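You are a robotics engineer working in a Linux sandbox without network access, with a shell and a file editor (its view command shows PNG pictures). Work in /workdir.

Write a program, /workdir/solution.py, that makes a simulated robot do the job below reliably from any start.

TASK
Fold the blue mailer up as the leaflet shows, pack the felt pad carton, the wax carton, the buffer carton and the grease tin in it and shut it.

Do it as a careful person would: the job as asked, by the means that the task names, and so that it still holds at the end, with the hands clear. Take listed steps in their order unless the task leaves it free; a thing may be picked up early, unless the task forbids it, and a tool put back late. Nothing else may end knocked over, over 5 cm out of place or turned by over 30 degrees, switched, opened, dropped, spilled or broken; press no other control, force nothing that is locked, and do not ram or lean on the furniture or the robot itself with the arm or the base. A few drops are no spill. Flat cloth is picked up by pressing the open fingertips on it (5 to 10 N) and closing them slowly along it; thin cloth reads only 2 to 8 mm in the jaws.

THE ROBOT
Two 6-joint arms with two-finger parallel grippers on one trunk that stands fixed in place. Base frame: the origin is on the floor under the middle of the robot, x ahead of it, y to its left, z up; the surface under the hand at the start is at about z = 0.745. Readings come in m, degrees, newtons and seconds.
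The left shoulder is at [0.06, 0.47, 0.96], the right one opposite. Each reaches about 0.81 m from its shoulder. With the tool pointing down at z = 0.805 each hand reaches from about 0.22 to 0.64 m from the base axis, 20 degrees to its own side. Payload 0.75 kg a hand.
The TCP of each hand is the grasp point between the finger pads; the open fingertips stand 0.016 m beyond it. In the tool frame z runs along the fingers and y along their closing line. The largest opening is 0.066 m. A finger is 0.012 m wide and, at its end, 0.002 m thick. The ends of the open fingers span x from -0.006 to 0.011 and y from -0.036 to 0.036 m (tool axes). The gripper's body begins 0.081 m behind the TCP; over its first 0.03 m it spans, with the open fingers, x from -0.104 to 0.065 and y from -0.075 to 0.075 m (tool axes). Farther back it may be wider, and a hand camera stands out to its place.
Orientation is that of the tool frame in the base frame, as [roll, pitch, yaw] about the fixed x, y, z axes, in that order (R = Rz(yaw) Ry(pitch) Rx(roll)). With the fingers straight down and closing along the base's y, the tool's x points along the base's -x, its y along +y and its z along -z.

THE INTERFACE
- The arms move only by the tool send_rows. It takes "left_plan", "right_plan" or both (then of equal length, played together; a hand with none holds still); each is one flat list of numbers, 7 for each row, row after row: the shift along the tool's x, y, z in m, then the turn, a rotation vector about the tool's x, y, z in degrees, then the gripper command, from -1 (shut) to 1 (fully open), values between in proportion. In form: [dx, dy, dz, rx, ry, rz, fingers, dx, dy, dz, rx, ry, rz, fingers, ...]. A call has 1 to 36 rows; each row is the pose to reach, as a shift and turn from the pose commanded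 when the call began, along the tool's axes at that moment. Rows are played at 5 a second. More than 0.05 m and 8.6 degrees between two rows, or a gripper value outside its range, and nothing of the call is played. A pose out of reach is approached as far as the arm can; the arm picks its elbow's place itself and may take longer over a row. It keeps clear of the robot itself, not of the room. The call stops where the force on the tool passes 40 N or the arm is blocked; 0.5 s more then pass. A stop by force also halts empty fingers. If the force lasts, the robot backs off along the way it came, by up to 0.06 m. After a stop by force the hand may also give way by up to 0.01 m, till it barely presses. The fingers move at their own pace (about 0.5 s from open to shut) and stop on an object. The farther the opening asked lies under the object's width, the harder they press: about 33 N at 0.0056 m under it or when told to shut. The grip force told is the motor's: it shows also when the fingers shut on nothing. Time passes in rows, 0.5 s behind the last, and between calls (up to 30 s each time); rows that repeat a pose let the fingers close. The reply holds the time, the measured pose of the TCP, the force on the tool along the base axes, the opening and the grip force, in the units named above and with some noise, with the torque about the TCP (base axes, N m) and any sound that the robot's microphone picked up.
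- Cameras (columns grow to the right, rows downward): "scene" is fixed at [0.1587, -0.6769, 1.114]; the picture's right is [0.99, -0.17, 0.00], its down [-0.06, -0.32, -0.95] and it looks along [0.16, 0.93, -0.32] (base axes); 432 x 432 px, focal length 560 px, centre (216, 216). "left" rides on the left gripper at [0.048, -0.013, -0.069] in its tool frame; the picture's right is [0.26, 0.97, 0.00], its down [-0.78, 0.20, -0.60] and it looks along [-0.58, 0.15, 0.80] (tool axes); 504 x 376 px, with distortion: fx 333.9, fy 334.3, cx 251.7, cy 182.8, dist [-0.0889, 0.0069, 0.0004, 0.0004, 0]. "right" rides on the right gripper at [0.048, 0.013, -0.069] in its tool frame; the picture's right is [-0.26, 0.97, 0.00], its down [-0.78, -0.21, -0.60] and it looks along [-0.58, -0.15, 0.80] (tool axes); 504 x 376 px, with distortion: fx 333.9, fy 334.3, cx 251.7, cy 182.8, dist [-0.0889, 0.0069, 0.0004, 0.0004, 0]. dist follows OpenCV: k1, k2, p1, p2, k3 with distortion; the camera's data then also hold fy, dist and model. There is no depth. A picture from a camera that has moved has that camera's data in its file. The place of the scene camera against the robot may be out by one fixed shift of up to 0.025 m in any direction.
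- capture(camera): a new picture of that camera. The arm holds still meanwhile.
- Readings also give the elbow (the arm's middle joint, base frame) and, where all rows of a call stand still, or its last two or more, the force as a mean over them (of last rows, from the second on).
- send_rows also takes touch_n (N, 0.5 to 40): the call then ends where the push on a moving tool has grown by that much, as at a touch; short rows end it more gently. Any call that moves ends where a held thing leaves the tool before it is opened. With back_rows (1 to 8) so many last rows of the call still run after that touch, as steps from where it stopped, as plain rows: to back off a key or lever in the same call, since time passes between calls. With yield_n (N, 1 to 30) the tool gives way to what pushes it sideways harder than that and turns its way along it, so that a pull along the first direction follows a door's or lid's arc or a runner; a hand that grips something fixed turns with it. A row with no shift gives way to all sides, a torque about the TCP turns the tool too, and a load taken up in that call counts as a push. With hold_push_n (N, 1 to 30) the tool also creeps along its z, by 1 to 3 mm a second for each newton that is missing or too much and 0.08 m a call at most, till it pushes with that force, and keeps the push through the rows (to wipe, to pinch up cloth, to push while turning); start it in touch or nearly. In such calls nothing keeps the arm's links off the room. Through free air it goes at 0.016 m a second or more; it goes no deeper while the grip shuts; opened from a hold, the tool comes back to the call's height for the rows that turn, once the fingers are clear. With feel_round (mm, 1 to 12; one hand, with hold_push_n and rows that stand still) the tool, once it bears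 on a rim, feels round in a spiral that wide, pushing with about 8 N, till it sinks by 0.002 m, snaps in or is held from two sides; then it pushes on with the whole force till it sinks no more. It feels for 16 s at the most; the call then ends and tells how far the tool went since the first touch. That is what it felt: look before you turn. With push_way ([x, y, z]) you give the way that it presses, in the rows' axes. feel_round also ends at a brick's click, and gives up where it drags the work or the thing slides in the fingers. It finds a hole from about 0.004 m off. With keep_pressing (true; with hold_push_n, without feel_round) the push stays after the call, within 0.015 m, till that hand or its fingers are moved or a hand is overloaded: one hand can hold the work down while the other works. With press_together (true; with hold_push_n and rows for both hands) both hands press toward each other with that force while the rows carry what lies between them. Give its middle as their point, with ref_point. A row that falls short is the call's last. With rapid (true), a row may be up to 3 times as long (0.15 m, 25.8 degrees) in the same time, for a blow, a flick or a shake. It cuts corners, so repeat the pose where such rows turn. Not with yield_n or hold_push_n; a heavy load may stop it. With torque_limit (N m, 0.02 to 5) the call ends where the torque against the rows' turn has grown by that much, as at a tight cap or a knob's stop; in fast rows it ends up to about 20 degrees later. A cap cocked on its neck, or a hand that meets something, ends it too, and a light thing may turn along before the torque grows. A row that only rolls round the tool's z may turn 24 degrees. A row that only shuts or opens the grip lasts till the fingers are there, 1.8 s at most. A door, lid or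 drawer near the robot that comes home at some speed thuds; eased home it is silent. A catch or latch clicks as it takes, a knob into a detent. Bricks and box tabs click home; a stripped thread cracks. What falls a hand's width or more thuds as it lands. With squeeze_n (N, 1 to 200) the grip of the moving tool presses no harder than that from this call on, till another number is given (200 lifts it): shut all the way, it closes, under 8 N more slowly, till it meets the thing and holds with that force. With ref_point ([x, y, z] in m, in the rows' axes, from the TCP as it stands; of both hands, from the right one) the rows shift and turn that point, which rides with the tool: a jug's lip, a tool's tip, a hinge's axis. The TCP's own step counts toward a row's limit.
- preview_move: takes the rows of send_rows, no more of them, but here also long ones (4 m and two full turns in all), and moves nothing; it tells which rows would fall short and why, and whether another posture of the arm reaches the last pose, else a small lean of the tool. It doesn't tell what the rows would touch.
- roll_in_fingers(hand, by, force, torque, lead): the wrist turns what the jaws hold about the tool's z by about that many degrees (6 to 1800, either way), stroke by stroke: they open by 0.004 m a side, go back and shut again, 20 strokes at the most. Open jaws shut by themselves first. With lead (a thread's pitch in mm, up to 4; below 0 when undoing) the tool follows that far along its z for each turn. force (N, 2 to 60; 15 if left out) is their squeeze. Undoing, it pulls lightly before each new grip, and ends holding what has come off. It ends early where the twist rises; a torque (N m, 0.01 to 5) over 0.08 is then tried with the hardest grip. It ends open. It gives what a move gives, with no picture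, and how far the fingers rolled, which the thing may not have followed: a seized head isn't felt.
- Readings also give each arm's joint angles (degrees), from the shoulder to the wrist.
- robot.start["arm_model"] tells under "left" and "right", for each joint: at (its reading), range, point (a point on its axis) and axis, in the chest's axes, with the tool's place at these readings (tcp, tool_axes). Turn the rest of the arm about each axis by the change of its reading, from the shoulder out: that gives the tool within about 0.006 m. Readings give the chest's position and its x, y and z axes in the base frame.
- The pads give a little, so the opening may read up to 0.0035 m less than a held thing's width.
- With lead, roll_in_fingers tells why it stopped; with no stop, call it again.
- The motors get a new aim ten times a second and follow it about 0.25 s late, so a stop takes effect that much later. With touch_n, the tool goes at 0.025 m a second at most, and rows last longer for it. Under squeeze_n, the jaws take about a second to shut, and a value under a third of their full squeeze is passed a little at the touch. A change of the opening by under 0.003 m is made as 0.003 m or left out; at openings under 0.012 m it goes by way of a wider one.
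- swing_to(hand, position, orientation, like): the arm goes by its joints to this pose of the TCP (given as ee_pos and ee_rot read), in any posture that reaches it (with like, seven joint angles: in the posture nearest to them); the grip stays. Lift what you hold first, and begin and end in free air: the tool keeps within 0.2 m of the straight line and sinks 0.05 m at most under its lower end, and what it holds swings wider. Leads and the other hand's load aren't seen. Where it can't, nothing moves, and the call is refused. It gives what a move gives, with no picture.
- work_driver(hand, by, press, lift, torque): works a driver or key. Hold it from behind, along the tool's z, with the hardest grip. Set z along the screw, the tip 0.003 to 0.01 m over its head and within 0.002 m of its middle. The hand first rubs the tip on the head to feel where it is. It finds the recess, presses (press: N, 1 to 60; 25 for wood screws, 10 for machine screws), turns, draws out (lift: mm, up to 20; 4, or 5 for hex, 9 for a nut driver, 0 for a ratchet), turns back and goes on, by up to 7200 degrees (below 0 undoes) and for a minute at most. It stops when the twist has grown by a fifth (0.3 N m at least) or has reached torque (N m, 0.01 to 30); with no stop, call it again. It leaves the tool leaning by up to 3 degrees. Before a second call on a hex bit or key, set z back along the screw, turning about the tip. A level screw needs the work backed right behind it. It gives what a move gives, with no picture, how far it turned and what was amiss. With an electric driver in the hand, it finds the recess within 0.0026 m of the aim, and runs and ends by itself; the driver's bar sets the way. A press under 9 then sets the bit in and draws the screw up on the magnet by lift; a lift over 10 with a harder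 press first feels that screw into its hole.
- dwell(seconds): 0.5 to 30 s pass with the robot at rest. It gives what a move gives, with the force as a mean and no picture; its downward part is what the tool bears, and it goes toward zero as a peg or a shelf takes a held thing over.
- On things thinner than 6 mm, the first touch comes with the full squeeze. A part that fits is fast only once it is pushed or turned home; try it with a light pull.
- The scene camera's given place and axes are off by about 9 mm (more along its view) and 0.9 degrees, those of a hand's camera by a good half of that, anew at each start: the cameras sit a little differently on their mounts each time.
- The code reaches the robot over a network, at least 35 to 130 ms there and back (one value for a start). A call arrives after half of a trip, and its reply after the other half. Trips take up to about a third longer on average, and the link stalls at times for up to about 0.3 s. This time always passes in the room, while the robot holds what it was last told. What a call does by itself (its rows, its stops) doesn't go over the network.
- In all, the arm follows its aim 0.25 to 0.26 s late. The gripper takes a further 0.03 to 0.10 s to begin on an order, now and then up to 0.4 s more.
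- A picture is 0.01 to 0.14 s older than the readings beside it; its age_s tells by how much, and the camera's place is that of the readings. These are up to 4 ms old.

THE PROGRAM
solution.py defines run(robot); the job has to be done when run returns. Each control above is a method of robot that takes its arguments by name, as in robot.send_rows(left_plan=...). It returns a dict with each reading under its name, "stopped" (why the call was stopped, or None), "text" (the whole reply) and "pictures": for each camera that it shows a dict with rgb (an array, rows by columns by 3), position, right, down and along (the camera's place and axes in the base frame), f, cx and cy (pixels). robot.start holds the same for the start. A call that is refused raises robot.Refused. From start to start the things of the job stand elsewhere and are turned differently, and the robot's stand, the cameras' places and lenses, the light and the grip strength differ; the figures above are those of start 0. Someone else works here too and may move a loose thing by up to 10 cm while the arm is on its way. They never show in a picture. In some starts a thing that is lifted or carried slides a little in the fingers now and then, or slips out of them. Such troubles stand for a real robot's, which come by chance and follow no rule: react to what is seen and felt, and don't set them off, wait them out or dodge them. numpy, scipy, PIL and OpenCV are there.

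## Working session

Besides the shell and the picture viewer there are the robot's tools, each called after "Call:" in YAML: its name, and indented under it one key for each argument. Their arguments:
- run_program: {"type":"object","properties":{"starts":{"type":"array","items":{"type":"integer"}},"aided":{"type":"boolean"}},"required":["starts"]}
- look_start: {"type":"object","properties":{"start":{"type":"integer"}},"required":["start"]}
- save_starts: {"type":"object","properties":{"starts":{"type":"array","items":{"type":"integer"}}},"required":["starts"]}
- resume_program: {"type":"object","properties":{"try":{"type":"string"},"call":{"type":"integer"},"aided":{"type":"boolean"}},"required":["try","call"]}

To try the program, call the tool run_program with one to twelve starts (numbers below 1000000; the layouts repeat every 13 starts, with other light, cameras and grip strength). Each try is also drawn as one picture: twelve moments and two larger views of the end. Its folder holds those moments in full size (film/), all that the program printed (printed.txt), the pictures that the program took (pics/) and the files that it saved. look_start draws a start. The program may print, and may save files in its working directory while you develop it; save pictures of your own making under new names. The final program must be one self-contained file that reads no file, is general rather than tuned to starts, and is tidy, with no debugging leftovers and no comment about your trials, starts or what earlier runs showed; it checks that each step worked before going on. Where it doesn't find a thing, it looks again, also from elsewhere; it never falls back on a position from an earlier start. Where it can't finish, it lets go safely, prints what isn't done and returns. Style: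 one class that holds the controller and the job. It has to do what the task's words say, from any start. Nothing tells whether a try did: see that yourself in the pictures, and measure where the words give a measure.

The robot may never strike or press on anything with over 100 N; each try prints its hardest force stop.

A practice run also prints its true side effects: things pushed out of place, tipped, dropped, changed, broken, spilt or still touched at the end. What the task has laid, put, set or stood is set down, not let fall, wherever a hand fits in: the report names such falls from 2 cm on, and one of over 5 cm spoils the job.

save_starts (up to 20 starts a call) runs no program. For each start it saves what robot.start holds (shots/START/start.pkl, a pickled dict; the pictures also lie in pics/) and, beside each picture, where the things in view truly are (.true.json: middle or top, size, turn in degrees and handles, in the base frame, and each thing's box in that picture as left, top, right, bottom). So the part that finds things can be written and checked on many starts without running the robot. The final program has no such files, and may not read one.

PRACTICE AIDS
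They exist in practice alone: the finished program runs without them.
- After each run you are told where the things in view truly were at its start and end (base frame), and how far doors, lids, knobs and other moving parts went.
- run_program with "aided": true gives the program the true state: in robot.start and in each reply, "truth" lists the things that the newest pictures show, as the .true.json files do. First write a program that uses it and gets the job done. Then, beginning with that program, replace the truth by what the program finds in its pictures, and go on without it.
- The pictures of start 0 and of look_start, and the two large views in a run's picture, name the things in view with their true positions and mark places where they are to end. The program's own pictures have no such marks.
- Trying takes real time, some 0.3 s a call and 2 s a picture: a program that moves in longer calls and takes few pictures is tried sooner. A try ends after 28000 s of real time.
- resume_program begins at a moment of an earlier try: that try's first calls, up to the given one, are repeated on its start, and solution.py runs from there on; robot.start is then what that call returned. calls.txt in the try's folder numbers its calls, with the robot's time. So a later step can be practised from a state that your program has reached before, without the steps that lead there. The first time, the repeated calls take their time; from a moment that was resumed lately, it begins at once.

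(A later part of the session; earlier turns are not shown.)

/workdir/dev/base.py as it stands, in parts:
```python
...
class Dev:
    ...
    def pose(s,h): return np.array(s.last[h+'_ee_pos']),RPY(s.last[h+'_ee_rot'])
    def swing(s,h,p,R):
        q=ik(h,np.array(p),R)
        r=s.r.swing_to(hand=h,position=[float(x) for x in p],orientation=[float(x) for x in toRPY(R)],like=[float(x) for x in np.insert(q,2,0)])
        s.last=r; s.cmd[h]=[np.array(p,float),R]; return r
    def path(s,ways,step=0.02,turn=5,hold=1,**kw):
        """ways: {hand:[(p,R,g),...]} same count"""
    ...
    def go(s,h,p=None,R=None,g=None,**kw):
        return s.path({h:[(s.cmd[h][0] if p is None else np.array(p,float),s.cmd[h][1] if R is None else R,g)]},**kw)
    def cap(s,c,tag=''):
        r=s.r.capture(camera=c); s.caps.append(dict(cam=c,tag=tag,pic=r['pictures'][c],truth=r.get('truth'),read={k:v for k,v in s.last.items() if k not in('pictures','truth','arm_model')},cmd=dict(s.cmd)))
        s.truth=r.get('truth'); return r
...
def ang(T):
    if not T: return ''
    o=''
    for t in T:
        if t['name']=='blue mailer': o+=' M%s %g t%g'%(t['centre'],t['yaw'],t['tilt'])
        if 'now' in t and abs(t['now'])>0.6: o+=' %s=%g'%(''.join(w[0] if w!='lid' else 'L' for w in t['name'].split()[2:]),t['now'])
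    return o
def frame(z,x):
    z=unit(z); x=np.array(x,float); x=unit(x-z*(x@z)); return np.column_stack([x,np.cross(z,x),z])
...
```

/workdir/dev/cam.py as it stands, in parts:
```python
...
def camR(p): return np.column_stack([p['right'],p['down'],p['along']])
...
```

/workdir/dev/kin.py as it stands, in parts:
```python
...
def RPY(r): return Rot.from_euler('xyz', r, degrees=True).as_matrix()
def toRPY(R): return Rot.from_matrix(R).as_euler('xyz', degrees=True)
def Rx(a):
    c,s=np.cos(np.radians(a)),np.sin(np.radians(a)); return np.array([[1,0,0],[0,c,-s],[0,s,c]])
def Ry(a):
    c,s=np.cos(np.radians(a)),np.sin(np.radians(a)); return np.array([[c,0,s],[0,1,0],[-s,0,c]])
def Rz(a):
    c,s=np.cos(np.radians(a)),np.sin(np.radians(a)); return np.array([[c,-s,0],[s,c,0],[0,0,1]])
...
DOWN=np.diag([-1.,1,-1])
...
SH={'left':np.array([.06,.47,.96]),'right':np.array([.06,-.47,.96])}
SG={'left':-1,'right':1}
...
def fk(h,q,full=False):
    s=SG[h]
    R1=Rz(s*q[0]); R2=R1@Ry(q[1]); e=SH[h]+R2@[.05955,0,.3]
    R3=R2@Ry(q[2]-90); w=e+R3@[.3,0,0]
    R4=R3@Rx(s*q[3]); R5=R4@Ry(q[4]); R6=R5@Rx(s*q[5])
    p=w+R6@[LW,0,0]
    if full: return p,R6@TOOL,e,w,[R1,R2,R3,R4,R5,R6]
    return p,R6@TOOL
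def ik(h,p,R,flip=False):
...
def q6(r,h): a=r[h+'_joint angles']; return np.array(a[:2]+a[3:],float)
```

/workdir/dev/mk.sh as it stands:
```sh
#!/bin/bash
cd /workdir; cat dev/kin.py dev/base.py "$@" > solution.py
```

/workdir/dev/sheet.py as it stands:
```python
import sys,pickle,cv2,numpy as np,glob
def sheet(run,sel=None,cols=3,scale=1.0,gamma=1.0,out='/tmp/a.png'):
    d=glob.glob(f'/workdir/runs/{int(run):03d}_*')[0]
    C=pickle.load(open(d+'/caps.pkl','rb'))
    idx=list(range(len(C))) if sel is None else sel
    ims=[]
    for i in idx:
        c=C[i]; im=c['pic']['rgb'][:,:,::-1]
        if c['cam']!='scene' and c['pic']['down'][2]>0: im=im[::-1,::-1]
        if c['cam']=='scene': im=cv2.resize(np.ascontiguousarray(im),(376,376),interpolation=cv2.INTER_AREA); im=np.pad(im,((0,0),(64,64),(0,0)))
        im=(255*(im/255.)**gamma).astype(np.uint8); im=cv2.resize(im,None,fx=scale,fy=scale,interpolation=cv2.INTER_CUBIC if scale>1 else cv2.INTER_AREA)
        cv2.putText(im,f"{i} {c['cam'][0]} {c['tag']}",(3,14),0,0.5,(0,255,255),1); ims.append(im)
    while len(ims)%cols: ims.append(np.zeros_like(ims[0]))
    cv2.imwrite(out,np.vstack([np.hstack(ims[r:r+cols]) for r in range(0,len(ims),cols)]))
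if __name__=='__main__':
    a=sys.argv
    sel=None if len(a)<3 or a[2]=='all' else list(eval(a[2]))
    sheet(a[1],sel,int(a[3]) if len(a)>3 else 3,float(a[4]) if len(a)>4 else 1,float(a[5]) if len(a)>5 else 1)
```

```bash
cd /workdir; cat > dev/errfit.py <<'EOF'
import sys,pickle; sys.path.insert(0,'/workdir/dev')
from outline2 import *
np.set_printoptions(linewidth=200,suppress=True)
C=pickle.load(open('/workdir/runs/004_start4/caps.pkl','rb')); m=np.array([.386,.152,.748]); M=Rz(6)
half,st=pickle.load(open('/tmp/st.pkl','rb'))
def torque(h,q):
    p,R,e,w,Rs=fk(h,q,True); s=SG[h]
    ms=[(0.79,SH[h]+Rs[1]@[.02,0,.23],1),(0.32,e+Rs[2]@[.105,0,0],2),(0.41,e+Rs[2]@[.25,0,0],3),(.115,w+Rs[4]@[.046,0,.01],4),(.6,p+R@[-.025,0,-.095],5)]
    ax=[np.array([0,0,s]),Rs[1][:,1],Rs[2][:,1],s*Rs[3][:,0],Rs[4][:,1],s*Rs[5][:,0]]; o=[SH[h],SH[h],e,w,w,w]
    return np.array([sum(np.cross(c-o[j],[0,0,-9.81*ma])@ax[j] for ma,c,k in ms if k>=j) for j in range(6)])
h='left'; D=[]
for c,(pos,R) in zip(C,st):
    if c['cam']!=h: continue
    Rt=RPY(c['read'][h+'_ee_rot']); pt=np.array(c['read'][h+'_ee_pos']); p=c['pic']
    q=ik(h,pt,Rt); qc=ik(h,*c['cmd'][h]); D.append((q,Rt.T@(p['position']-pt),Rt.T@camR(p),m+M@pos,M@R,torque(h,q),qc-q))
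cp=np.mean([d[1] for d in D],0); cR=Rot.from_matrix([d[2] for d in D]).mean().as_matrix()
def res(x,use):
    x=x*use; o=[]
    for q,_,_,pos,R,tq,lag in D:
        dq=x[:6]+x[15:21]*tq+x[21:27]*np.tanh(tq/0.05)+x[27:33]*np.tanh(lag/.2)
        p,Rt=fk(h,q+dq); Rw=Rz(x[14]); p=m+Rw@(p-m)+np.r_[x[12:14],x[33]]/1000; Rt=Rw@Rt
        pc=p+Rt@(cp+x[6:9]/1000); Rc=Rt@Rot.from_rotvec(x[9:12],degrees=True).as_matrix()@cR
        E=Rc@R.T; look=pos+R[:,2]*.25
        o.append(np.r_[(pc+Rc[:,2]*.25-look)*1000,Rot.from_matrix(E).as_rotvec(degrees=True)*3])
    return np.array(o)
for name,idx in [('offs',range(15)),('offs+z',list(range(15))+[33]),('compl',list(range(21))),('backlash',list(range(15))+list(range(21,27))),('lag',list(range(15))+list(range(27,33))),('all',range(34))]:
    use=np.zeros(34); use[list(idx)]=1
    w=np.full(34,.05); w[12:15]=.5;w[6:9]=.05
    s=least_squares(lambda x:np.r_[res(x,use).ravel(),x*w],np.zeros(34)); print(name,res(s.x,use).std(0).round(2)); print('   ',s.x.round(2))
for d in D: print(d[5].round(2),d[6].round(2))
EOF
python3 dev/errfit.py
```

```text
offs [0.43 0.47 0.65 0.63 0.59 0.35]
    [ 0.68  0.65 -0.65 -3.04  1.9  -1.74  1.28  2.31  7.11  0.31  0.17 -0.48  3.4  -3.32  0.14  0.    0.    0.    0.    0.    0.    0.    0.    0.    0.    0.    0.    0.    0.    0.    0.    0.    0.
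  0.  ]
offs+z [0.4  0.44 0.65 0.62 0.61 0.35]
    [ 0.67  0.7  -0.56 -3.03  1.75 -1.71  1.29  2.26  7.89  0.3   0.16 -0.47  3.34 -3.27  0.12  0.    0.    0.    0.    0.    0.    0.    0.    0.    0.    0.    0.    0.    0.    0.    0.    0.    0.
  1.7 ]
compl [0.44 0.42 0.66 0.61 0.64 0.34]
    [ 0.67  0.94 -0.52 -3.02  1.87 -1.76  1.48  2.33  6.4   0.32  0.19 -0.52  3.07 -3.    0.1  -0.   -0.02 -0.07 -0.41 -0.1  -3.21  0.    0.    0.    0.    0.    0.    0.    0.    0.    0.    0.    0.
  0.  ]
backlash [0.42 0.43 0.65 0.62 0.61 0.33]
    [ 0.67  0.33 -0.3  -3.04  1.84 -1.76  1.45  2.3   6.77  0.31  0.2  -0.5   3.44 -3.37  0.12  0.   -0.   -0.   -0.    0.    0.   -0.    0.33 -0.3  -0.06 -0.03 -0.54  0.    0.    0.    0.    0.    0.
  0.  ]
lag [0.45 0.42 0.64 0.6  0.59 0.35]
    [ 0.67  0.67 -0.6  -3.03  1.87 -1.72  1.32  2.27  6.93  0.31  0.16 -0.48  3.43 -3.36  0.11 -0.    0.    0.   -0.   -0.   -0.   -0.    0.    0.    0.   -0.    0.   -0.    0.03  0.02  0.02  0.04  0.01
  0.  ]
all [0.47 0.39 0.6  0.6  0.63 0.33]
    [ 0.7   0.62 -0.39 -3.03  1.69 -1.74  1.26  2.33  7.98  0.33  0.17 -0.5   2.81 -2.75  0.1  -0.   -0.04  0.02  0.07  0.25 -0.07  0.    0.62 -0.39 -0.04 -0.02 -1.38 -0.05  0.04  0.01 -0.01  0.02 -0.06
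  2.91]
[ 0.    5.69  3.55  0.22  0.13 -0.  ] [ 0.22 -0.61 -0.82 -0.12  0.11  0.14]
[ 0.    5.73  3.19  0.02  0.03 -0.  ] [-0.1  -0.14 -0.42  0.23  0.29 -0.3 ]
[ 0.    9.03  3.43  0.03  0.01 -0.  ] [ 0.07  0.48 -2.93  0.41  1.09  0.31]
[ 0.    8.9   3.58  0.12  0.14 -0.  ] [ 0.16 -1.83 -1.18 -0.34  0.48 -0.05]
[ 0.    7.68  3.38  0.01  0.13 -0.  ] [-0.15 -2.19  0.19  0.25 -0.32 -0.42]
[ 0.    7.15  3.17 -0.06 -0.08 -0.  ] [ 0.11 -2.02 -0.03  0.34  0.26  0.13]
[ 0.    7.4   3.45 -0.    0.01  0.  ] [ 0.35 -1.38 -0.71 -0.09 -0.12 -0.07]
[ 0.    7.26  3.45 -0.02  0.01  0.  ] [ 0.19 -2.17  0.12 -0.08 -0.03 -0.26]
[ 0.    6.59  3.43  0.03 -0.01 -0.01] [-0.24 -1.9  -0.08  0.14 -0.17  0.5 ]
[ 0.    5.99  3.4   0.02 -0.03 -0.  ] [ 0.29 -1.77  0.04 -0.18 -0.3   0.55]
[ 0.    9.06  3.55 -0.07  0.12  0.  ] [ 0.26 -0.86 -0.44 -0.11 -0.31 -0.34]
[ 0.    4.85  2.7   0.11 -0.05 -0.  ] [-0.39 -1.53  0.11 -0.01 -0.16  0.02]
[ 0.    4.37  3.42  0.08  0.34 -0.  ] [ 0.34 -1.13 -0.6  -0.32  0.05  0.12]
[ 0.    6.56  3.29  0.35 -0.04 -0.  ] [ 0.25 -0.53 -0.85 -0.1  -0.04  0.26]
```

```bash
cd /workdir; sed -e "s/^h='left'/h='right'/" -e "s/w=np.full(34,.05); w\[12:15\]=.5;w\[6:9\]=.05/w=np.full(34,.2); w[12:15]=.5;w[6:9]=.2;w[9:12]=1/" dev/errfit.py > /tmp/e.py; python3 /tmp/e.py | head -3
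cat > dev/true4.py <<'EOF'
DQ={'left':np.array([0.68,0.65,-0.65,-3.04,1.9,-1.74]),'right':np.array([0.,0,0,0,0,0])}
OFF={'left':np.array([.0034,-.0033,0]),'right':np.zeros(3)}
MM=np.array([.386,.152,.745]); MR=Rz(6)
def W(u,v,z=0): return MM+MR@np.array([u,v,z])/1000
def toread(h,p,R):
    q=ik(h,p-OFF[h],R)
    assert q is not None,('reach',h,p)
    return fk(h,q-DQ[h])
def true(d,h):
    p,R=fk(h,ik(h,*d.pose(h))+DQ[h]); return p+OFF[h],R
SAG=np.array([0,1.4,0.5,0,0,0])
def cmdof(h,p,R):
    q=ik(h,p-OFF[h],R)
    assert q is not None,('reach',h,p)
    return fk(h,q-DQ[h]-SAG)
def tipgo(d,h,pts,tip,**kw):
    """pts: (tip position, R, g)"""
    return d.path({h:[(*cmdof(h,p-R@tip,R),g) for p,R,g in pts]},**kw)
def tshow(d,h,tip,tag=''):
    p,R=true(d,h); t=MR.T@(p+R@tip-MM)*1000
    print(tag,h[0],t.round(1),'F',(MR.T@d.last.get(h+'_mean force',d.last[h+'_force'])).round(1),'w',d.last[h+'_width'],ang(d.last.get('truth')))
def tilt(az,t,xdir):
    """fingers lean t deg from straight down toward azimuth az (mailer frame)"""
    z=MR@Rz(az)@[np.sin(np.radians(t)),0,-np.cos(np.radians(t))]
    return frame(z,MR@Rz(xdir)@[1,0,0])
EOF
```

```text
offs [0.27 0.48 0.46 0.44 0.14 0.58]
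    [ 2.5   1.68 -1.55 -7.36  0.78 -2.97 -5.3  -1.14 -1.4   0.13  0.14 -0.13  0.33  0.76 -0.34  0.    0.    0.    0.    0.    0.    0.    0.    0.    0.    0.    0.    0.    0.    0.    0.    0.    0.
  0.  ]
```

```bash
cd /workdir; sed -i "s/'right':np.array(\[0.,0,0,0,0,0\])/'right':np.array([2.5,1.68,-1.55,-7.36,0.78,-2.97])/" dev/true4.py
cat > dev/e3.py <<'EOF'
def exp(d):
    T0=np.array([0.002,0,.016])
    Rr=tilt(70,48,-20)
    print(toRPY(Rr),ik('right',W(0,-20,80)-Rr@T0,Rr))
    d.swing('left',[0.33,0.42,0.98],DOWN)
    d.swing('right',*cmdof('right',W(0,-20,120)-Rr@T0,Rr))
    tipgo(d,'right',[(W(0,-20,40),Rr,-1)],T0,hold=2)
    for z in (20,10,5,0,-5,-10):
        tipgo(d,'right',[(W(0,-20,z),Rr,-1)],T0,hold=2); tshow(d,'right',T0,z)
    Rl=tilt(-90,40,180); s=np.sign(-Rl[2,1]); T=np.array([0.002,s*0.033,.016])
    print(ik('left',W(0,250,30)-Rl@T,Rl))
    tipgo(d,'left',[(W(0,250,100),Rl,1),(W(0,250,30),Rl,1)],T,hold=2)
    for z in (15,10,5,0,-3,-6):
        tipgo(d,'left',[(W(0,250,z),Rl,1)],T,hold=2); tshow(d,'left',T,z)
    d.cap('left','down'); d.cap('scene')
    for v in (245,240,235,230,225):
        tipgo(d,'left',[(W(0,v,-6),Rl,1)],T,hold=2); tshow(d,'left',T,v)
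    d.cap('left','push')
    for v,z in ((225,0),(225,5),(225,10),(223,20),(220,30),(210,50)):
        tipgo(d,'left',[(W(0,v,z),Rl,1)],T,hold=2); tshow(d,'left',T,(v,z))
    d.cap('left','lift'); d.cap('scene'); d.cap('right'); tshow(d,'left',T)
EOF
dev/mk.sh dev/true4.py dev/e3.py
```

```text
(no output)
```

Call:
run_program:
  starts: [4]
  aided: true

```text
start 4: the program ran to its end; ended at 38 s after 33 calls; force stops 1, the hardest at 45 N; side effects: none; picture: runs/005_start4/film.png
truly, at the start (base frame, m): blue mailer middle [0.386, 0.152, 0.746], turned -84.0 degrees; felt pad carton middle [0.424, -0.345, 0.763], turned -169.0 degrees; blue mailer inside top [0.389, 0.152, 0.748], turned -84.0 degrees; wax carton middle [0.411, -0.278, 0.763], turned -169.0 degrees; buffer carton middle [0.398, -0.213, 0.763], turned -169.0 degrees; grease tin middle [0.343, -0.153, 0.763], turned -169.0 degrees; blue mailer front wall middle [0.292, 0.143, 0.746], turned to 0.0 degrees (shut 90.0, open 0.0); blue mailer right front ear middle [0.306, 0.016, 0.746], turned to -0.0 degrees (shut 90.0, open 0.0); blue mailer right outer wall middle [0.399, 0.017, 0.746], turned to 0.0 degrees (shut 90.0, open 0.0); blue mailer right wall top middle [0.402, -0.019, 0.746], turned to 0.0 degrees (shut 90.0, open 0.0); blue mailer back wall middle [0.479, 0.161, 0.746], turned to -0.0 degrees (shut 90.0, open 0.0); spares board middle [0.405, -0.249, 0.749], turned -169.0 degrees; blue mailer right back ear middle [0.49, 0.034, 0.746], turned to 0.0 degrees (shut 90.0, open 0.0); blue mailer left front ear middle [0.281, 0.27, 0.746], turned to -0.0 degrees (shut 90.0, open 0.0); blue mailer right inner wall middle [0.406, -0.054, 0.746],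 turned to 0.0 degrees (shut 90.0, open 0.0); blue mailer left outer wall middle [0.372, 0.287, 0.746], turned to 0.0 degrees (shut 90.0, open 0.0)
truly, at the end (base frame, m): blue mailer middle [0.387, 0.143, 0.747], turned -83.0 degrees; felt pad carton middle [0.424, -0.345, 0.763], turned -169.0 degrees; blue mailer inside top [0.391, 0.144, 0.748], turned -83.0 degrees; wax carton middle [0.411, -0.278, 0.763], turned -169.0 degrees; buffer carton middle [0.398, -0.213, 0.763], turned -169.0 degrees; grease tin middle [0.343, -0.153, 0.763], turned -169.0 degrees; blue mailer left inner wall middle [0.363, 0.349, 0.747], turned to -0.0 degrees (shut 90.0, open 0.0); blue mailer left wall top middle [0.367, 0.314, 0.747], turned to 0.0 degrees (shut 90.0, open 0.0); blue mailer back wall middle [0.48, 0.154, 0.747], turned to -0.0 degrees (shut 90.0, open 0.0); blue mailer front wall middle [0.294, 0.132, 0.747], turned to -0.0 degrees (shut 90.0, open 0.0); blue mailer left outer wall middle [0.371, 0.278, 0.747], turned to 0.0 degrees (shut 90.0, open 0.0); blue mailer right outer wall middle [0.403, 0.008, 0.747], turned to -0.0 degrees (shut 90.0, open 0.0); blue mailer right back ear middle [0.494, 0.027, 0.747], turned to 0.0 degrees (shut 90.0, open 0.0); blue mailer right front ear middle [0.309, 0.006, 0.747], turned to 0.0 degrees (shut 90.0, open 0.0); blue mailer left back ear middle [0.464, 0.28, 0.747], turned to 0.0 degrees (shut 90.0, open 0.0); blue mailer right wall top middle [0.407, -0.027, 0.747], turned to 0.0 degrees (shut 90.0, open 0.0)
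truly, parts that move: blue mailer front wall turns from 90 (shut) to 0 (open) degrees: 0 at the start, 0 to 0 on the way, -0 at the end; blue mailer right front ear turns from 90 (shut) to 0 (open) degrees: -0 at the start, -0 to -0 on the way, 0 at the end; blue mailer right outer wall turns from 90 (shut) to 0 (open) degrees: 0 at the start, 0 to 0 on the way, -0 at the end; blue mailer right wall top turns from 90 (shut) to 0 (open) degrees: 0 at the start, 0 to 0 on the way, 0 at the end; blue mailer back wall turns from 90 (shut) to 0 (open) degrees: -0 at the start, -0 to -0 on the way, -0 at the end; blue mailer right back ear turns from 90 (shut) to 0 (open) degrees: 0 at the start, 0 to 0 on the way, 0 at the end; blue mailer left front ear turns from 90 (shut) to 0 (open) degrees: -0 at the start, -0 to -0 on the way, 0 at the end; blue mailer right inner wall turns from 90 (shut) to 0 (open) degrees: 0 at the start, 0 to 0 on the way, 0 at the end
[-132.    0.  -14.] [  57.25922801   49.32819991   68.66701314   42.50728497   20.69324295
 -143.40133975]
20 r [  1.2 -20.1  26.6] F [-4.1 -4.3  5. ] w 0.0  M[0.386, 0.152, 0.746] -84 t0
10 r [ -0.  -20.6  16.1] F [-6.  -6.   5.9] w 0.0  M[0.386, 0.152, 0.746] -84 t0
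5 r [  0.2 -19.8  10.9] F [-5.6 -5.6  6. ] w 0.0  M[0.386, 0.152, 0.746] -84 t0
0 r [  0.9 -20.8   5.9] F [-5.4 -6.   5.4] w 0.0  M[0.386, 0.152, 0.746] -84 t0
-5 r [  0.8 -20.3   1.6] F [-5.1 -5.5  6.8] w 0.0  M[0.386, 0.152, 0.746] -84 t0
-10 r [  2.2 -17.8   1.5] F [-5.1 -5.8  8.5] w 0.0  M[0.386, 0.152, 0.746] -84 t0
[ -8.58527276  18.39262932 133.33338759  58.83192884  48.63025792
 -50.90893867]
15 l [  8.2 250.9  21.3] F [1.7 0.3 3.5] w 0.066  M[0.386, 0.152, 0.746] -84 t0
10 l [  8.  250.7  16.7] F [1.  0.6 3.9] w 0.066  M[0.386, 0.152, 0.746] -84 t0
5 l [  7.5 250.5  11.8] F [1.4 0.2 3.6] w 0.066  M[0.386, 0.152, 0.746] -84 t0
0 l [  6.4 249.9   6.8] F [-0.9 -0.   3.6] w 0.066  M[0.386, 0.152, 0.746] -84 t0
-3 l [  5.6 250.    3.5] F [-1.4 -0.5  3.7] w 0.066  M[0.386, 0.152, 0.746] -84 t0
-6 l [  5.4 250.1   0.6] F [-3.2  0.4  6. ] w 0.0658  M[0.386, 0.152, 0.746] -84 t0
245 l [  5.9 250.    0.5] F [-2.6  5.4  8.7] w 0.0658  M[0.386, 0.152, 0.746] -84 t0
240 l [  6.  249.7   0.3] F [-3.6 11.8 12.3] w 0.0656  M[0.386, 0.152, 0.746] -84 t0
235 l [  6.  249.6   0.3] F [-6.5 16.9 17.8] w 0.0657  M[0.386, 0.152, 0.746] -84 t0
230 l [  6.2 249.4   0.3] F [-10.2  22.4  23. ] w 0.0659  M[0.386, 0.152, 0.746] -84 t0
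STOPPED stopped in row 3 (left hand): the force on the tool passed its limit at 45 N (the readings are from after the stop); the commanded pose is now the measured one
225 l [  7.8 248.8   0.7] F [-11.7  25.   25.6] w 0.066  M[0.386, 0.152, 0.746] -84 t0
(225, 0) l [  3.4 227.2   2.9] F [-1.8  1.1 -5.5] w 0.066  M[0.387, 0.143, 0.747] -83 t0
(225, 5) l [  4.7 226.5   8.5] F [-0.3  0.6 -6.3] w 0.066  M[0.387, 0.143, 0.747] -83 t0
(225, 10) l [  5.5 226.7  14.1] F [ 0.4  0.5 -6.1] w 0.066  M[0.387, 0.143, 0.747] -83 t0
(223, 20) l [  5.7 224.9  23.3] F [ 0.8  0.4 -5.9] w 0.066  M[0.387, 0.143, 0.747] -83 t0
(220, 30) l [  5.8 220.5  34.7] F [ 2.3  0.5 -5.9] w 0.066  M[0.387, 0.143, 0.747] -83 t0
(210, 50) l [  3.4 211.8  53.8] F [ 1.2  0.  -5.6] w 0.066  M[0.387, 0.143, 0.747] -83 t0
 l [  3.4 211.8  53.8] F [ 1.2  0.  -5.6] w 0.066  M[0.387, 0.143, 0.747] -83 t0
```

```bash
cd /workdir; python3 dev/sheet.py 5 all 3 1
```

```text
(no output)
```

View /tmp/a.png

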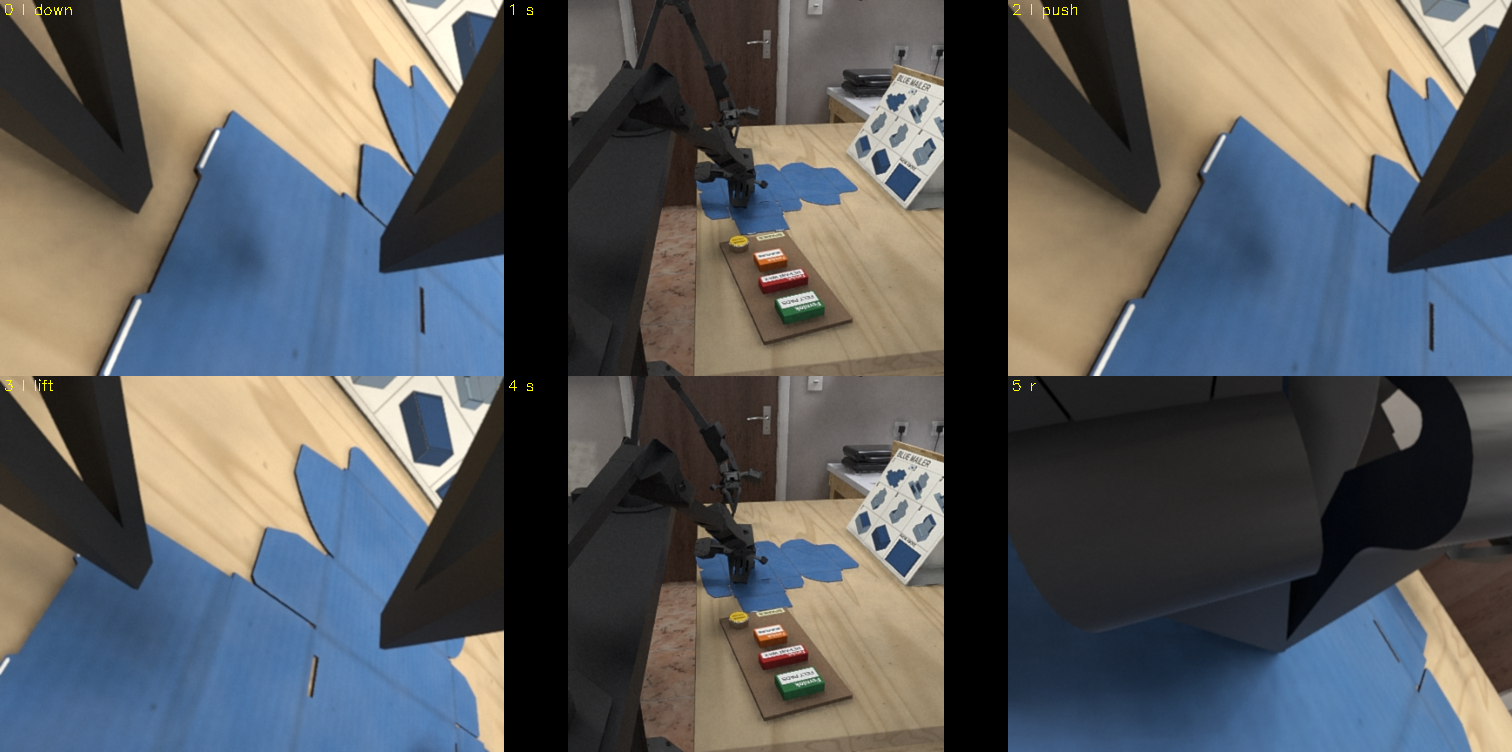

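```bash
cd /workdir; cat > dev/e4.py <<'EOF'
def exp(d):
    rng=np.random.default_rng(0)
    h='left'
    d.swing('right',[0.3,-0.4,1.0],DOWN)
    for p,R in [([0.33,0.2,0.92],DOWN),([0.4,0.1,0.88],Rx(-35)@DOWN),([0.36,0.42,0.88],Rx(-40)@DOWN),([0.3,0.2,0.9],Ry(30)@DOWN),([0.45,0.3,0.9],Ry(-35)@Rz(60)@DOWN)]:
        d.swing(h,p,R); q0=ik(h,np.array(p),R); q=q0.copy()
        for k in range(22):
            sc=[2.5,1,0.3][k%3]; q=q0+(q-q0)*(0.3 if k%3==0 else 1)+rng.normal(size=6)*sc*np.array([1,1,1,2,2,2])
            d.go(h,*fk(h,q),hold=3)
            if k%7==6: d.go(h,hold=14)
EOF
dev/mk.sh dev/e4.py
```

```text
(no output)
```

Call:
run_program:
  starts: [4,17]
  aided: true

```text
start 4: the program ran to its end; ended at 231 s after 131 calls; force stops 0; side effects: none; picture: runs/006_start4/film.png
truly, at the start (base frame, m): blue mailer middle [0.386, 0.152, 0.746], turned -84.0 degrees; felt pad carton middle [0.424, -0.345, 0.763], turned -169.0 degrees; blue mailer inside top [0.389, 0.152, 0.748], turned -84.0 degrees; wax carton middle [0.411, -0.278, 0.763], turned -169.0 degrees; buffer carton middle [0.398, -0.213, 0.763], turned -169.0 degrees; grease tin middle [0.343, -0.153, 0.763], turned -169.0 degrees; blue mailer front wall middle [0.292, 0.143, 0.746], turned to 0.0 degrees (shut 90.0, open 0.0); blue mailer right front ear middle [0.306, 0.016, 0.746], turned to -0.0 degrees (shut 90.0, open 0.0); blue mailer right outer wall middle [0.399, 0.017, 0.746], turned to 0.0 degrees (shut 90.0, open 0.0); blue mailer right wall top middle [0.402, -0.019, 0.746], turned to 0.0 degrees (shut 90.0, open 0.0); blue mailer back wall middle [0.479, 0.161, 0.746], turned to -0.0 degrees (shut 90.0, open 0.0); spares board middle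 [0.405, -0.249, 0.749], turned -169.0 degrees; blue mailer right back ear middle [0.49, 0.034, 0.746], turned to 0.0 degrees (shut 90.0, open 0.0); blue mailer left front ear middle [0.281, 0.27, 0.746], turned to -0.0 degrees (shut 90.0, open 0.0); blue mailer right inner wall middle [0.406, -0.054, 0.746], turned to 0.0 degrees (shut 90.0, open 0.0); blue mailer left outer wall middle [0.372, 0.287, 0.746], turned to 0.0 degrees (shut 90.0, open 0.0)
truly, at the end (base frame, m): blue mailer middle [0.386, 0.152, 0.746], turned -84.0 degrees; felt pad carton middle [0.424, -0.345, 0.763], turned -169.0 degrees; blue mailer inside top [0.389, 0.152, 0.748], turned -84.0 degrees; wax carton middle [0.411, -0.278, 0.763], turned -169.0 degrees; buffer carton middle [0.398, -0.213, 0.763], turned -169.0 degrees; grease tin middle [0.343, -0.153, 0.763], turned -169.0 degrees; blue mailer left back ear middle [0.465, 0.288, 0.746], turned to 0.0 degrees (shut 90.0, open 0.0); blue mailer left outer wall middle [0.372, 0.287, 0.746], turned to 0.0 degrees (shut 90.0, open 0.0); blue mailer left wall top middle [0.369, 0.323, 0.746], turned to 0.0 degrees (shut 90.0, open 0.0); blue mailer left inner wall middle [0.365, 0.358, 0.746], turned to 0.0 degrees (shut 90.0, open 0.0); blue mailer back wall middle [0.479, 0.161, 0.746], turned to -0.0 degrees (shut 90.0, open 0.0); blue mailer left lid wing middle [0.561, 0.286, 0.746], turned to 0.0 degrees (shut 90.0, open 0.0); blue mailer left front ear middle [0.281, 0.27, 0.746], turned to -0.0 degrees (shut 90.0, open 0.0); blue mailer lid middle [0.571, 0.17, 0.746], turned to -0.0 degrees (shut 90.0, open 0.0); blue mailer front wall middle [0.292, 0.143, 0.746], turned to 0.0 degrees (shut 90.0, open 0.0); blue mailer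 tuck flap middle [0.659, 0.179, 0.746], turned to -0.0 degrees (shut 90.0, open 0.0)
truly, parts that move: blue mailer front wall turns from 90 (shut) to 0 (open) degrees: 0 at the start, 0 to 0 on the way, 0 at the end; blue mailer right front ear turns from 90 (shut) to 0 (open) degrees: -0 at the start, -0 to -0 on the way, -0 at the end; blue mailer right outer wall turns from 90 (shut) to 0 (open) degrees: 0 at the start, 0 to 0 on the way, 0 at the end; blue mailer right wall top turns from 90 (shut) to 0 (open) degrees: 0 at the start, 0 to 0 on the way, 0 at the end; blue mailer back wall turns from 90 (shut) to 0 (open) degrees: -0 at the start, -0 to -0 on the way, -0 at the end; blue mailer right back ear turns from 90 (shut) to 0 (open) degrees: 0 at the start, 0 to 0 on the way, 0 at the end; blue mailer left front ear turns from 90 (shut) to 0 (open) degrees: -0 at the start, -0 to -0 on the way, -0 at the end; blue mailer right inner wall turns from 90 (shut) to 0 (open) degrees: 0 at the start, 0 to 0 on the way, 0 at the end

start 17: the program ran to its end; ended at 232 s after 131 calls; force stops 0; side effects: none; picture: runs/006_start17/film.png
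truly, at the start (base frame, m): blue mailer middle [0.386, 0.152, 0.746], turned -84.0 degrees; felt pad carton middle [0.424, -0.345, 0.763], turned -169.0 degrees; blue mailer inside top [0.39, 0.152, 0.748], turned -84.0 degrees; wax carton middle [0.41, -0.278, 0.763], turned -169.0 degrees; buffer carton middle [0.398, -0.213, 0.763], turned -169.0 degrees; grease tin middle [0.343, -0.153, 0.763], turned -169.0 degrees; spares board middle [0.405, -0.249, 0.749], turned -169.0 degrees; blue mailer right front ear middle [0.306, 0.016, 0.746], turned to -0.0 degrees (shut 90.0, open 0.0); blue mailer front wall middle [0.292, 0.143, 0.746], turned to 0.0 degrees (shut 90.0, open 0.0); blue mailer right outer wall middle [0.399, 0.016, 0.746], turned to 0.0 degrees (shut 90.0, open 0.0); blue mailer right wall top middle [0.402, -0.019, 0.746], turned to 0.0 degrees (shut 90.0, open 0.0); blue mailer right inner wall middle [0.406, -0.054, 0.746], turned to 0.0 degrees (shut 90.0, open 0.0); blue mailer right back ear middle [0.49, 0.034, 0.746], turned to 0.0 degrees (shut 90.0, open 0.0); blue mailer back wall middle [0.479, 0.161, 0.746], turned to -0.0 degrees (shut 90.0, open 0.0); blue mailer left front ear middle [0.281, 0.27, 0.746], turned to -0.0 degrees (shut 90.0, open 0.0); blue mailer left outer wall middle [0.372, 0.287, 0.746], turned to 0.0 degrees (shut 90.0, open 0.0)
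truly, at the end (base frame, m): blue mailer middle [0.386, 0.152, 0.746], turned -84.0 degrees; felt pad carton middle [0.424, -0.345, 0.763], turned -169.0 degrees; blue mailer inside top [0.39, 0.152, 0.748], turned -84.0 degrees; wax carton middle [0.41, -0.278, 0.763], turned -169.0 degrees; buffer carton middle [0.398, -0.213, 0.763], turned -169.0 degrees; grease tin middle [0.343, -0.153, 0.763], turned -169.0 degrees; blue mailer left back ear middle [0.466, 0.288, 0.746], turned to 0.0 degrees (shut 90.0, open 0.0); blue mailer left outer wall middle [0.372, 0.287, 0.746], turned to 0.0 degrees (shut 90.0, open 0.0); blue mailer left wall top middle [0.369, 0.323, 0.746], turned to 0.0 degrees (shut 90.0, open 0.0); blue mailer left inner wall middle [0.366, 0.358, 0.746], turned to 0.0 degrees (shut 90.0, open 0.0); blue mailer back wall middle [0.479, 0.161, 0.746], turned to -0.0 degrees (shut 90.0, open 0.0); blue mailer left lid wing middle [0.561, 0.286, 0.746], turned to 0.0 degrees (shut 90.0, open 0.0); blue mailer left front ear middle [0.281, 0.27, 0.746], turned to -0.0 degrees (shut 90.0, open 0.0); blue mailer lid middle [0.571, 0.17, 0.746], turned to -0.0 degrees (shut 90.0, open 0.0); blue mailer front wall middle [0.292, 0.143, 0.746], turned to 0.0 degrees (shut 90.0, open 0.0); blue mailer tuck flap middle [0.66, 0.178, 0.746], turned to -0.0 degrees (shut 90.0, open 0.0)
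truly, parts that move: blue mailer right front ear turns from 90 (shut) to 0 (open) degrees: -0 at the start, -0 to -0 on the way, -0 at the end; blue mailer front wall turns from 90 (shut) to 0 (open) degrees: 0 at the start, 0 to 0 on the way, 0 at the end; blue mailer right outer wall turns from 90 (shut) to 0 (open) degrees: 0 at the start, 0 to 0 on the way, 0 at the end; blue mailer right wall top turns from 90 (shut) to 0 (open) degrees: 0 at the start, 0 to 0 on the way, 0 at the end; blue mailer right inner wall turns from 90 (shut) to 0 (open) degrees: 0 at the start, 0 to 0 on the way, 0 at the end; blue mailer right back ear turns from 90 (shut) to 0 (open) degrees: 0 at the start, 0 to 0 on the way, 0 at the end; blue mailer back wall turns from 90 (shut) to 0 (open) degrees: -0 at the start, -0 to -0 on the way, -0 at the end; blue mailer left front ear turns from 90 (shut) to 0 (open) degrees: -0 at the start, -0 to -0 on the way, -0 at the end
```

```bash
cd /workdir; cat > dev/sysid.py <<'EOF'
import sys,pickle; sys.path.insert(0,'/workdir/dev')
from kin import *
import cv2
np.set_printoptions(linewidth=200,suppress=True,precision=2)
def jac(h,q):
    p,R,e,w,Rs=fk(h,q,True); s=SG[h]
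    ax=np.array([np.array([0,0,s]),Rs[1][:,1],Rs[2][:,1],s*Rs[3][:,0],Rs[4][:,1],s*Rs[5][:,0]]); o=np.array([SH[h],SH[h],e,w,w,w])
    return np.vstack([np.cross(ax,p-o).T,ax.T])
def torque(h,q):
    p,R,e,w,Rs=fk(h,q,True); s=SG[h]
    ms=[(0.79,SH[h]+Rs[1]@[.02,0,.23],1),(0.32,e+Rs[2]@[.105,0,0],2),(0.41,e+Rs[2]@[.25,0,0],3),(.115,w+Rs[4]@[.046,0,.01],4),(.6,p+R@[-.025,0,-.095],5)]
    ax=[np.array([0,0,s]),Rs[1][:,1],Rs[2][:,1],s*Rs[3][:,0],Rs[4][:,1],s*Rs[5][:,0]]; o=[SH[h],SH[h],e,w,w,w]
    return np.array([sum(np.cross(c-o[j],[0,0,-9.81*ma])@ax[j] for ma,c,k in ms if k>=j) for j in range(6)])
if __name__=='__main__':
  img=np.full((600,1800,3),255,np.uint8)
  for row,run in enumerate(sys.argv[1:]):
    L=pickle.load(open(f'/workdir/runs/{run}/log.pkl','rb')); h='left'; D=[]
    for cmd,r in L:
        q=ik(h,np.array(r[h+'_ee_pos']),RPY(r[h+'_ee_rot'])); qc=ik(h,*cmd[h]); 
        tau=jac(h,q).T@np.r_[r.get(h+'_mean force',r[h+'_force']),r[h+'_moment']]
        D.append((q,qc,tau,torque(h,q),q6(r,h)))
    q,qc,tau,tg,qj=[np.array(x) for x in zip(*D)]
    print('ik-read',(q-qj).mean(0),(q-qj).std(0))
    dq=np.diff(q,axis=0,prepend=q[:1]); e=qc-q
    for j in range(6):
        A=np.c_[tau[:,j],tg[:,j],np.ones(len(q))]; x=np.linalg.lstsq(A,e[:,j],rcond=None)[0]
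        mv=abs(dq[:,j])>.25
        B=np.c_[np.sign(dq[:,j]),tg[:,j],np.ones(len(q))][mv]; y=np.linalg.lstsq(B,e[mv,j],rcond=None)[0]
        print(j,'e~tau,tg,1',x,'res',(A@x-e[:,j]).std().round(3),'| e~sign,tg,1',y,'res',(B@y-e[mv,j]).std().round(3),'tau moving',np.median(abs(tau[mv,j])).round(2))
        for a,b in zip(dq[:,j],e[:,j]-y[1]*tg[:,j]-y[2]): cv2.circle(img,(int(j*300+150+np.clip(a,-3,3)*48),int(row*300+150-b*100)),2,(0,0,0),-1)
    if row==0:
        for i in range(5,10): print(q[i],e[i],tau[i])
  cv2.imwrite('/tmp/a.png',img)
EOF
python3 dev/sysid.py 006_start4 006_start17
```

```text
ik-read [ 0.   -0.04 -0.   -0.03  0.01  0.07] [0.04 0.04 0.05 0.06 0.06 0.06]
0 e~tau,tg,1 [-0.19  0.    0.03] res 0.194 | e~sign,tg,1 [0.22 0.   0.03] res 0.104 tau moving 0.31
1 e~tau,tg,1 [-0.3  -0.07 -0.34] res 0.417 | e~sign,tg,1 [ 0.53 -0.21  0.3 ] res 0.315 tau moving 0.62
2 e~tau,tg,1 [-0.2  -0.01 -0.42] res 0.196 | e~sign,tg,1 [ 0.43  0.15 -0.92] res 0.208 tau moving 2.15
3 e~tau,tg,1 [-0.15 -0.92 -0.01] res 0.262 | e~sign,tg,1 [ 0.13 -0.79  0.03] res 0.246 tau moving 0.22
4 e~tau,tg,1 [-0.02 -0.79  0.03] res 0.182 | e~sign,tg,1 [ 0.09 -0.69  0.03] res 0.175 tau moving 0.89
5 e~tau,tg,1 [-1.58 -0.48  0.07] res 0.296 | e~sign,tg,1 [ 0.16 -0.46  0.06] res 0.303 tau moving 0.07
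[ 47.03  13.07 105.02   4.37  59.66  47.94] [-0.12 -0.53 -0.95  0.21  0.2  -0.02] [ 0.07  0.64  2.53 -0.23  1.35 -0.1 ]
[ 44.23  11.91 106.71   8.47  57.28  53.55] [-0.3  -1.66 -0.01  0.37  0.06 -0.1 ] [-0.13  0.12 -2.76 -0.04 -1.78 -0.11]
[ 44.22  11.83 106.83   8.47  57.24  53.53] [-0.28 -1.58 -0.13  0.37  0.09 -0.08] [ 0.02  0.02 -2.61  0.04 -1.64 -0.12]
[ 45.06  11.81 107.07   8.32  60.12  57.  ] [ 0.22 -0.78 -0.11 -0.11  0.13  0.36] [-0.35 -0.47 -1.86 -0.09 -1.08 -0.1 ]
[ 45.52  11.88 107.1    7.54  60.51  57.52] [ 0.3  -0.45 -0.03 -0.05 -0.27  0.24] [-0.22 -0.8  -0.68 -0.05 -0.04 -0.04]
ik-read [-0.   -0.03 -0.   -0.02  0.02  0.06] [0.04 0.04 0.05 0.06 0.06 0.07]
0 e~tau,tg,1 [-0.19  0.    0.09] res 0.245 | e~sign,tg,1 [0.23 0.   0.07] res 0.163 tau moving 0.39
1 e~tau,tg,1 [-0.34 -0.04 -0.49] res 0.418 | e~sign,tg,1 [ 0.56 -0.17  0.09] res 0.335 tau moving 0.46
2 e~tau,tg,1 [-0.2  -0.21  0.12] res 0.213 | e~sign,tg,1 [ 0.39 -0.08 -0.29] res 0.25 tau moving 2.09
3 e~tau,tg,1 [-0.09 -0.74  0.02] res 0.236 | e~sign,tg,1 [ 0.07 -0.69  0.02] res 0.242 tau moving 0.21
4 e~tau,tg,1 [-0.04 -0.69  0.01] res 0.223 | e~sign,tg,1 [ 0.09 -0.53  0.01] res 0.205 tau moving 0.85
5 e~tau,tg,1 [-2.37 -0.23  0.07] res 0.294 | e~sign,tg,1 [0.15 0.68 0.05] res 0.317 tau moving 0.06
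```

View /tmp/a.png

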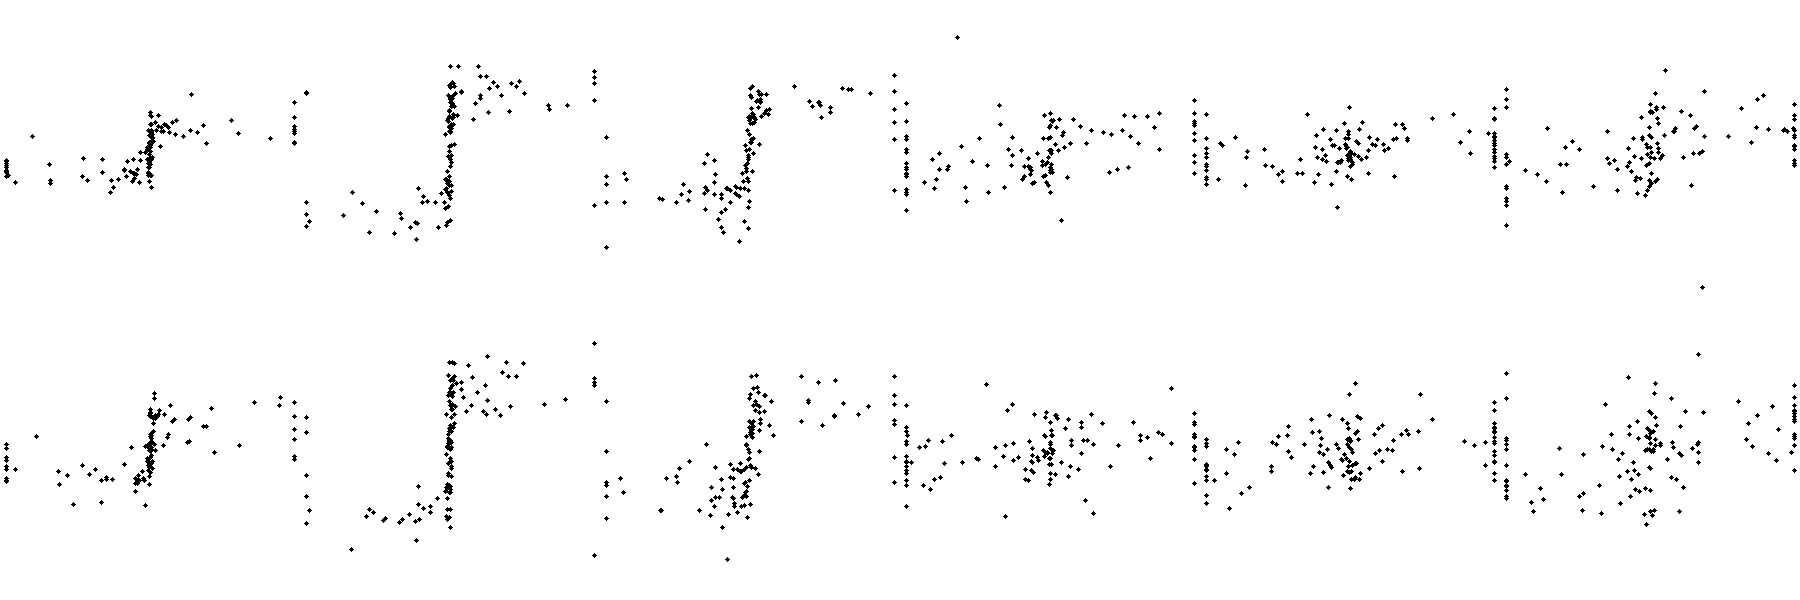

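```bash
cd /workdir; python3 - <<'EOF'
import sys,pickle; sys.path.insert(0,'/workdir/dev')
from sysid import *
L=pickle.load(open('/workdir/runs/006_start4/log.pkl','rb')); h='left'; qp=None
for i,(cmd,r) in enumerate(L):
    p=np.array(r[h+'_ee_pos']);R=RPY(r[h+'_ee_rot']); q=ik(h,p,R); qc=ik(h,*cmd[h])
    if i<16 or 75<=i<90: print(i,'dq',(q-qp).round(1) if qp is not None else '','e',(qc-q),'F',r[h+'_mean force'],r[h+'_moment'])
    qp=q
EOF
```

```text
0 dq  e [ 0.09 -1.51  0.1   0.2  -0.14  0.43] F [6.96, -6.4, -1.18] [0.12, 0.0, -0.14]
1 dq [ 1.1 -0.1  0.1 -2.1 -1.1  0.3] e [ 0.28 -0.51 -0.65 -0.22 -0.29  0.21] F [-2.99, 4.38, -0.22] [0.04, 0.11, 0.02]
2 dq [-0.4 -0.  -0.2 -0.4 -0.6 -0.2] e [-0.07 -0.57 -0.82 -0.25 -0.05  0.17] F [-4.75, 3.88, -0.77] [-0.01, 0.05, 0.1]
3 dq [ 0.   2.1 -0.7  8.2 -0.6  0.5] e [ 0.28 -0.43 -0.77  0.09  0.16  0.24] F [-4.98, 5.56, 0.46] [0.1, -0.01, -0.03]
4 dq [ 1.   0.2 -0.6 -1.6 -0.7  0.7] e [ 0.2  -0.5  -0.92 -0.13 -0.04 -0.01] F [-4.96, 6.13, -0.21] [0.04, 0.11, -0.06]
5 dq [ 0.  -0.  -0.  -0.  -0.1  0.2] e [-0.12 -0.53 -0.95  0.21  0.2  -0.02] F [-4.63, 5.37, -0.68] [0.02, -0.12, -0.09]
6 dq [-2.8 -1.2  1.7  4.1 -2.4  5.6] e [-0.3  -1.66 -0.01  0.37  0.06 -0.1 ] F [6.89, -6.68, -1.51] [0.12, 0.02, -0.12]
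7 dq [-0.  -0.1  0.1  0.  -0.  -0. ] e [-0.28 -1.58 -0.13  0.37  0.09 -0.08] F [6.15, -6.37, -1.18] [0.08, 0.04, -0.13]
8 dq [ 0.8 -0.   0.2 -0.2  2.9  3.5] e [ 0.22 -0.78 -0.11 -0.11  0.13  0.36] F [4.13, -2.99, 0.2] [-0.08, -0.03, -0.09]
9 dq [ 0.5  0.1  0.  -0.8  0.4  0.5] e [ 0.3  -0.45 -0.03 -0.05 -0.27  0.24] F [0.82, 0.11, 2.16] [0.01, 0.08, -0.05]
10 dq [ -3.4  -0.    0.1  -1.8  -2.7 -11.7] e [-0.13 -0.64 -0.47  0.03 -0.03 -0.31] F [-1.83, 0.8, 0.82] [0.02, 0.12, 0.08]
11 dq [-0.5 -0.2  1.2 -0.8  0.6 -0.7] e [-0.09 -1.58  0.04 -0.16  0.05 -0.14] F [5.98, -6.75, -1.81] [-0.04, 0.03, 0.11]
12 dq [ 0.   0.   0.  -1.3  0.2  0.3] e [ 0.36 -1.22  0.18 -0.18 -0.15  0.  ] F [4.31, -3.06, -0.42] [-0.12, -0.03, 0.08]
13 dq [ 4.4 -1.7  2.1 -8.7  1.2  3.9] e [ 0.5  -1.59  0.15 -0.52  0.06  0.53] F [6.48, -5.68, -1.96] [-0.15, -0.01, -0.04]
14 dq [ 0.2  0.8  0.2 -1.3 -0.6 -1.8] e [ 0.37 -0.4   0.09 -0.5  -0.13  0.1 ] F [0.54, -0.55, 3.25] [0.04, 0.1, 0.13]
15 dq [0.  0.1 0.  0.  0.1 0. ] e [ 0.37 -0.46  0.07 -0.5  -0.18  0.1 ] F [0.01, 0.08, 2.89] [0.06, 0.06, 0.12]
75 dq [ 54.1  11.7 -29.2 -18.   17.1  75.4] e [ 0.26 -1.51 -0.35  0.11  0.2   0.21] F [8.01, -6.4, -1.81] [0.09, 0.02, -0.13]
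76 dq [-1.   0.9 -0.6  1.7 -2.1  2.2] e [-0.2  -0.3  -1.1   0.27  0.1   0.29] F [-5.88, 4.75, 0.55] [0.06, 0.04, -0.13]
77 dq [ 0.   0.1 -0.   0.5 -0.2 -1.2] e [-0.35 -0.35 -1.05  0.45  0.14 -0.3 ] F [-7.17, 5.23, 0.57] [0.12, -0.01, 0.01]
78 dq [-3.8  0.8 -0.6  0.8  7.6 -3.4] e [-0.15 -0.24 -1.26  0.23  0.59 -0.08] F [-6.8, 4.72, 0.23] [0.06, -0.18, 0.06]
79 dq [-1.4  1.6  0.1 -0.4  4.5 -0.7] e [-0.23 -0.41 -0.24  0.08  0.27 -0.04] F [-1.65, 0.32, 2.02] [-0.04, -0.11, 0.17]
80 dq [-0.3  0.1  0.2 -0.4  1.  -0.5] e [-0.26 -0.54 -0.08 -0.08  0.49 -0.1 ] F [2.4, -2.36, 1.17] [-0.02, -0.1, 0.17]
81 dq [  4.    0.1  -0.    2.3 -13.4   7.1] e [ 0.24 -0.44 -0.57  0.16 -0.02  0.21] F [-3.8, 3.94, 1.22] [0.05, 0.04, -0.17]
82 dq [ 0.   0.1 -0.1  0.   0.   0. ] e [ 0.21 -0.49 -0.5   0.15 -0.03  0.19] F [-3.34, 3.59, 1.34] [0.05, 0.0, -0.12]
83 dq [ 0.  -0.   0.4  1.8  1.1  3.9] e [ 0.12 -1.02 -0.14  0.5   0.37  0.26] F [4.95, -3.55, -0.48] [-0.01, -0.19, -0.08]
84 dq [ 0.2 -0.   0.1  0.3  0.3  0.2] e [ 0.26 -0.61 -0.38  0.31  0.44  0.08] F [2.94, -1.88, 0.41] [-0.03, -0.15, -0.09]
85 dq [  0.    0.    1.7  -6.4   0.5 -11.1] e [-0.23 -0.75 -0.13 -0.    0.21 -0.32] F [3.5, -3.73, 0.45] [-0.02, 0.06, 0.11]
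86 dq [-0.8  0.6 -0.   1.3 -2.2 -3.8] e [-0.35 -0.16 -0.21  0.3  -0.21 -0.42] F [-0.11, -0.26, 3.03] [0.16, 0.01, 0.05]
87 dq [-0.4  0.6  0.   0.1 -0.3 -0.3] e [-0.29 -0.45  0.1   0.43 -0.42 -0.22] F [0.26, -0.66, 2.98] [0.17, 0.07, -0.01]
88 dq [-0.8 -2.  -6.4 -6.5  2.1 10.4] e [-0.28 -1.45 -1.44 -0.11  0.46  0.41] F [-0.45, 0.01, -5.2] [-0.15, -0.03, -0.02]
89 dq [-0.   0.2 -0.6 -0.5 -7.4  1.1] e [-0.1  -0.22 -1.27 -0.09  0.06  0.2 ] F [-7.53, 5.59, 0.05] [0.03, 0.07, -0.09]
```

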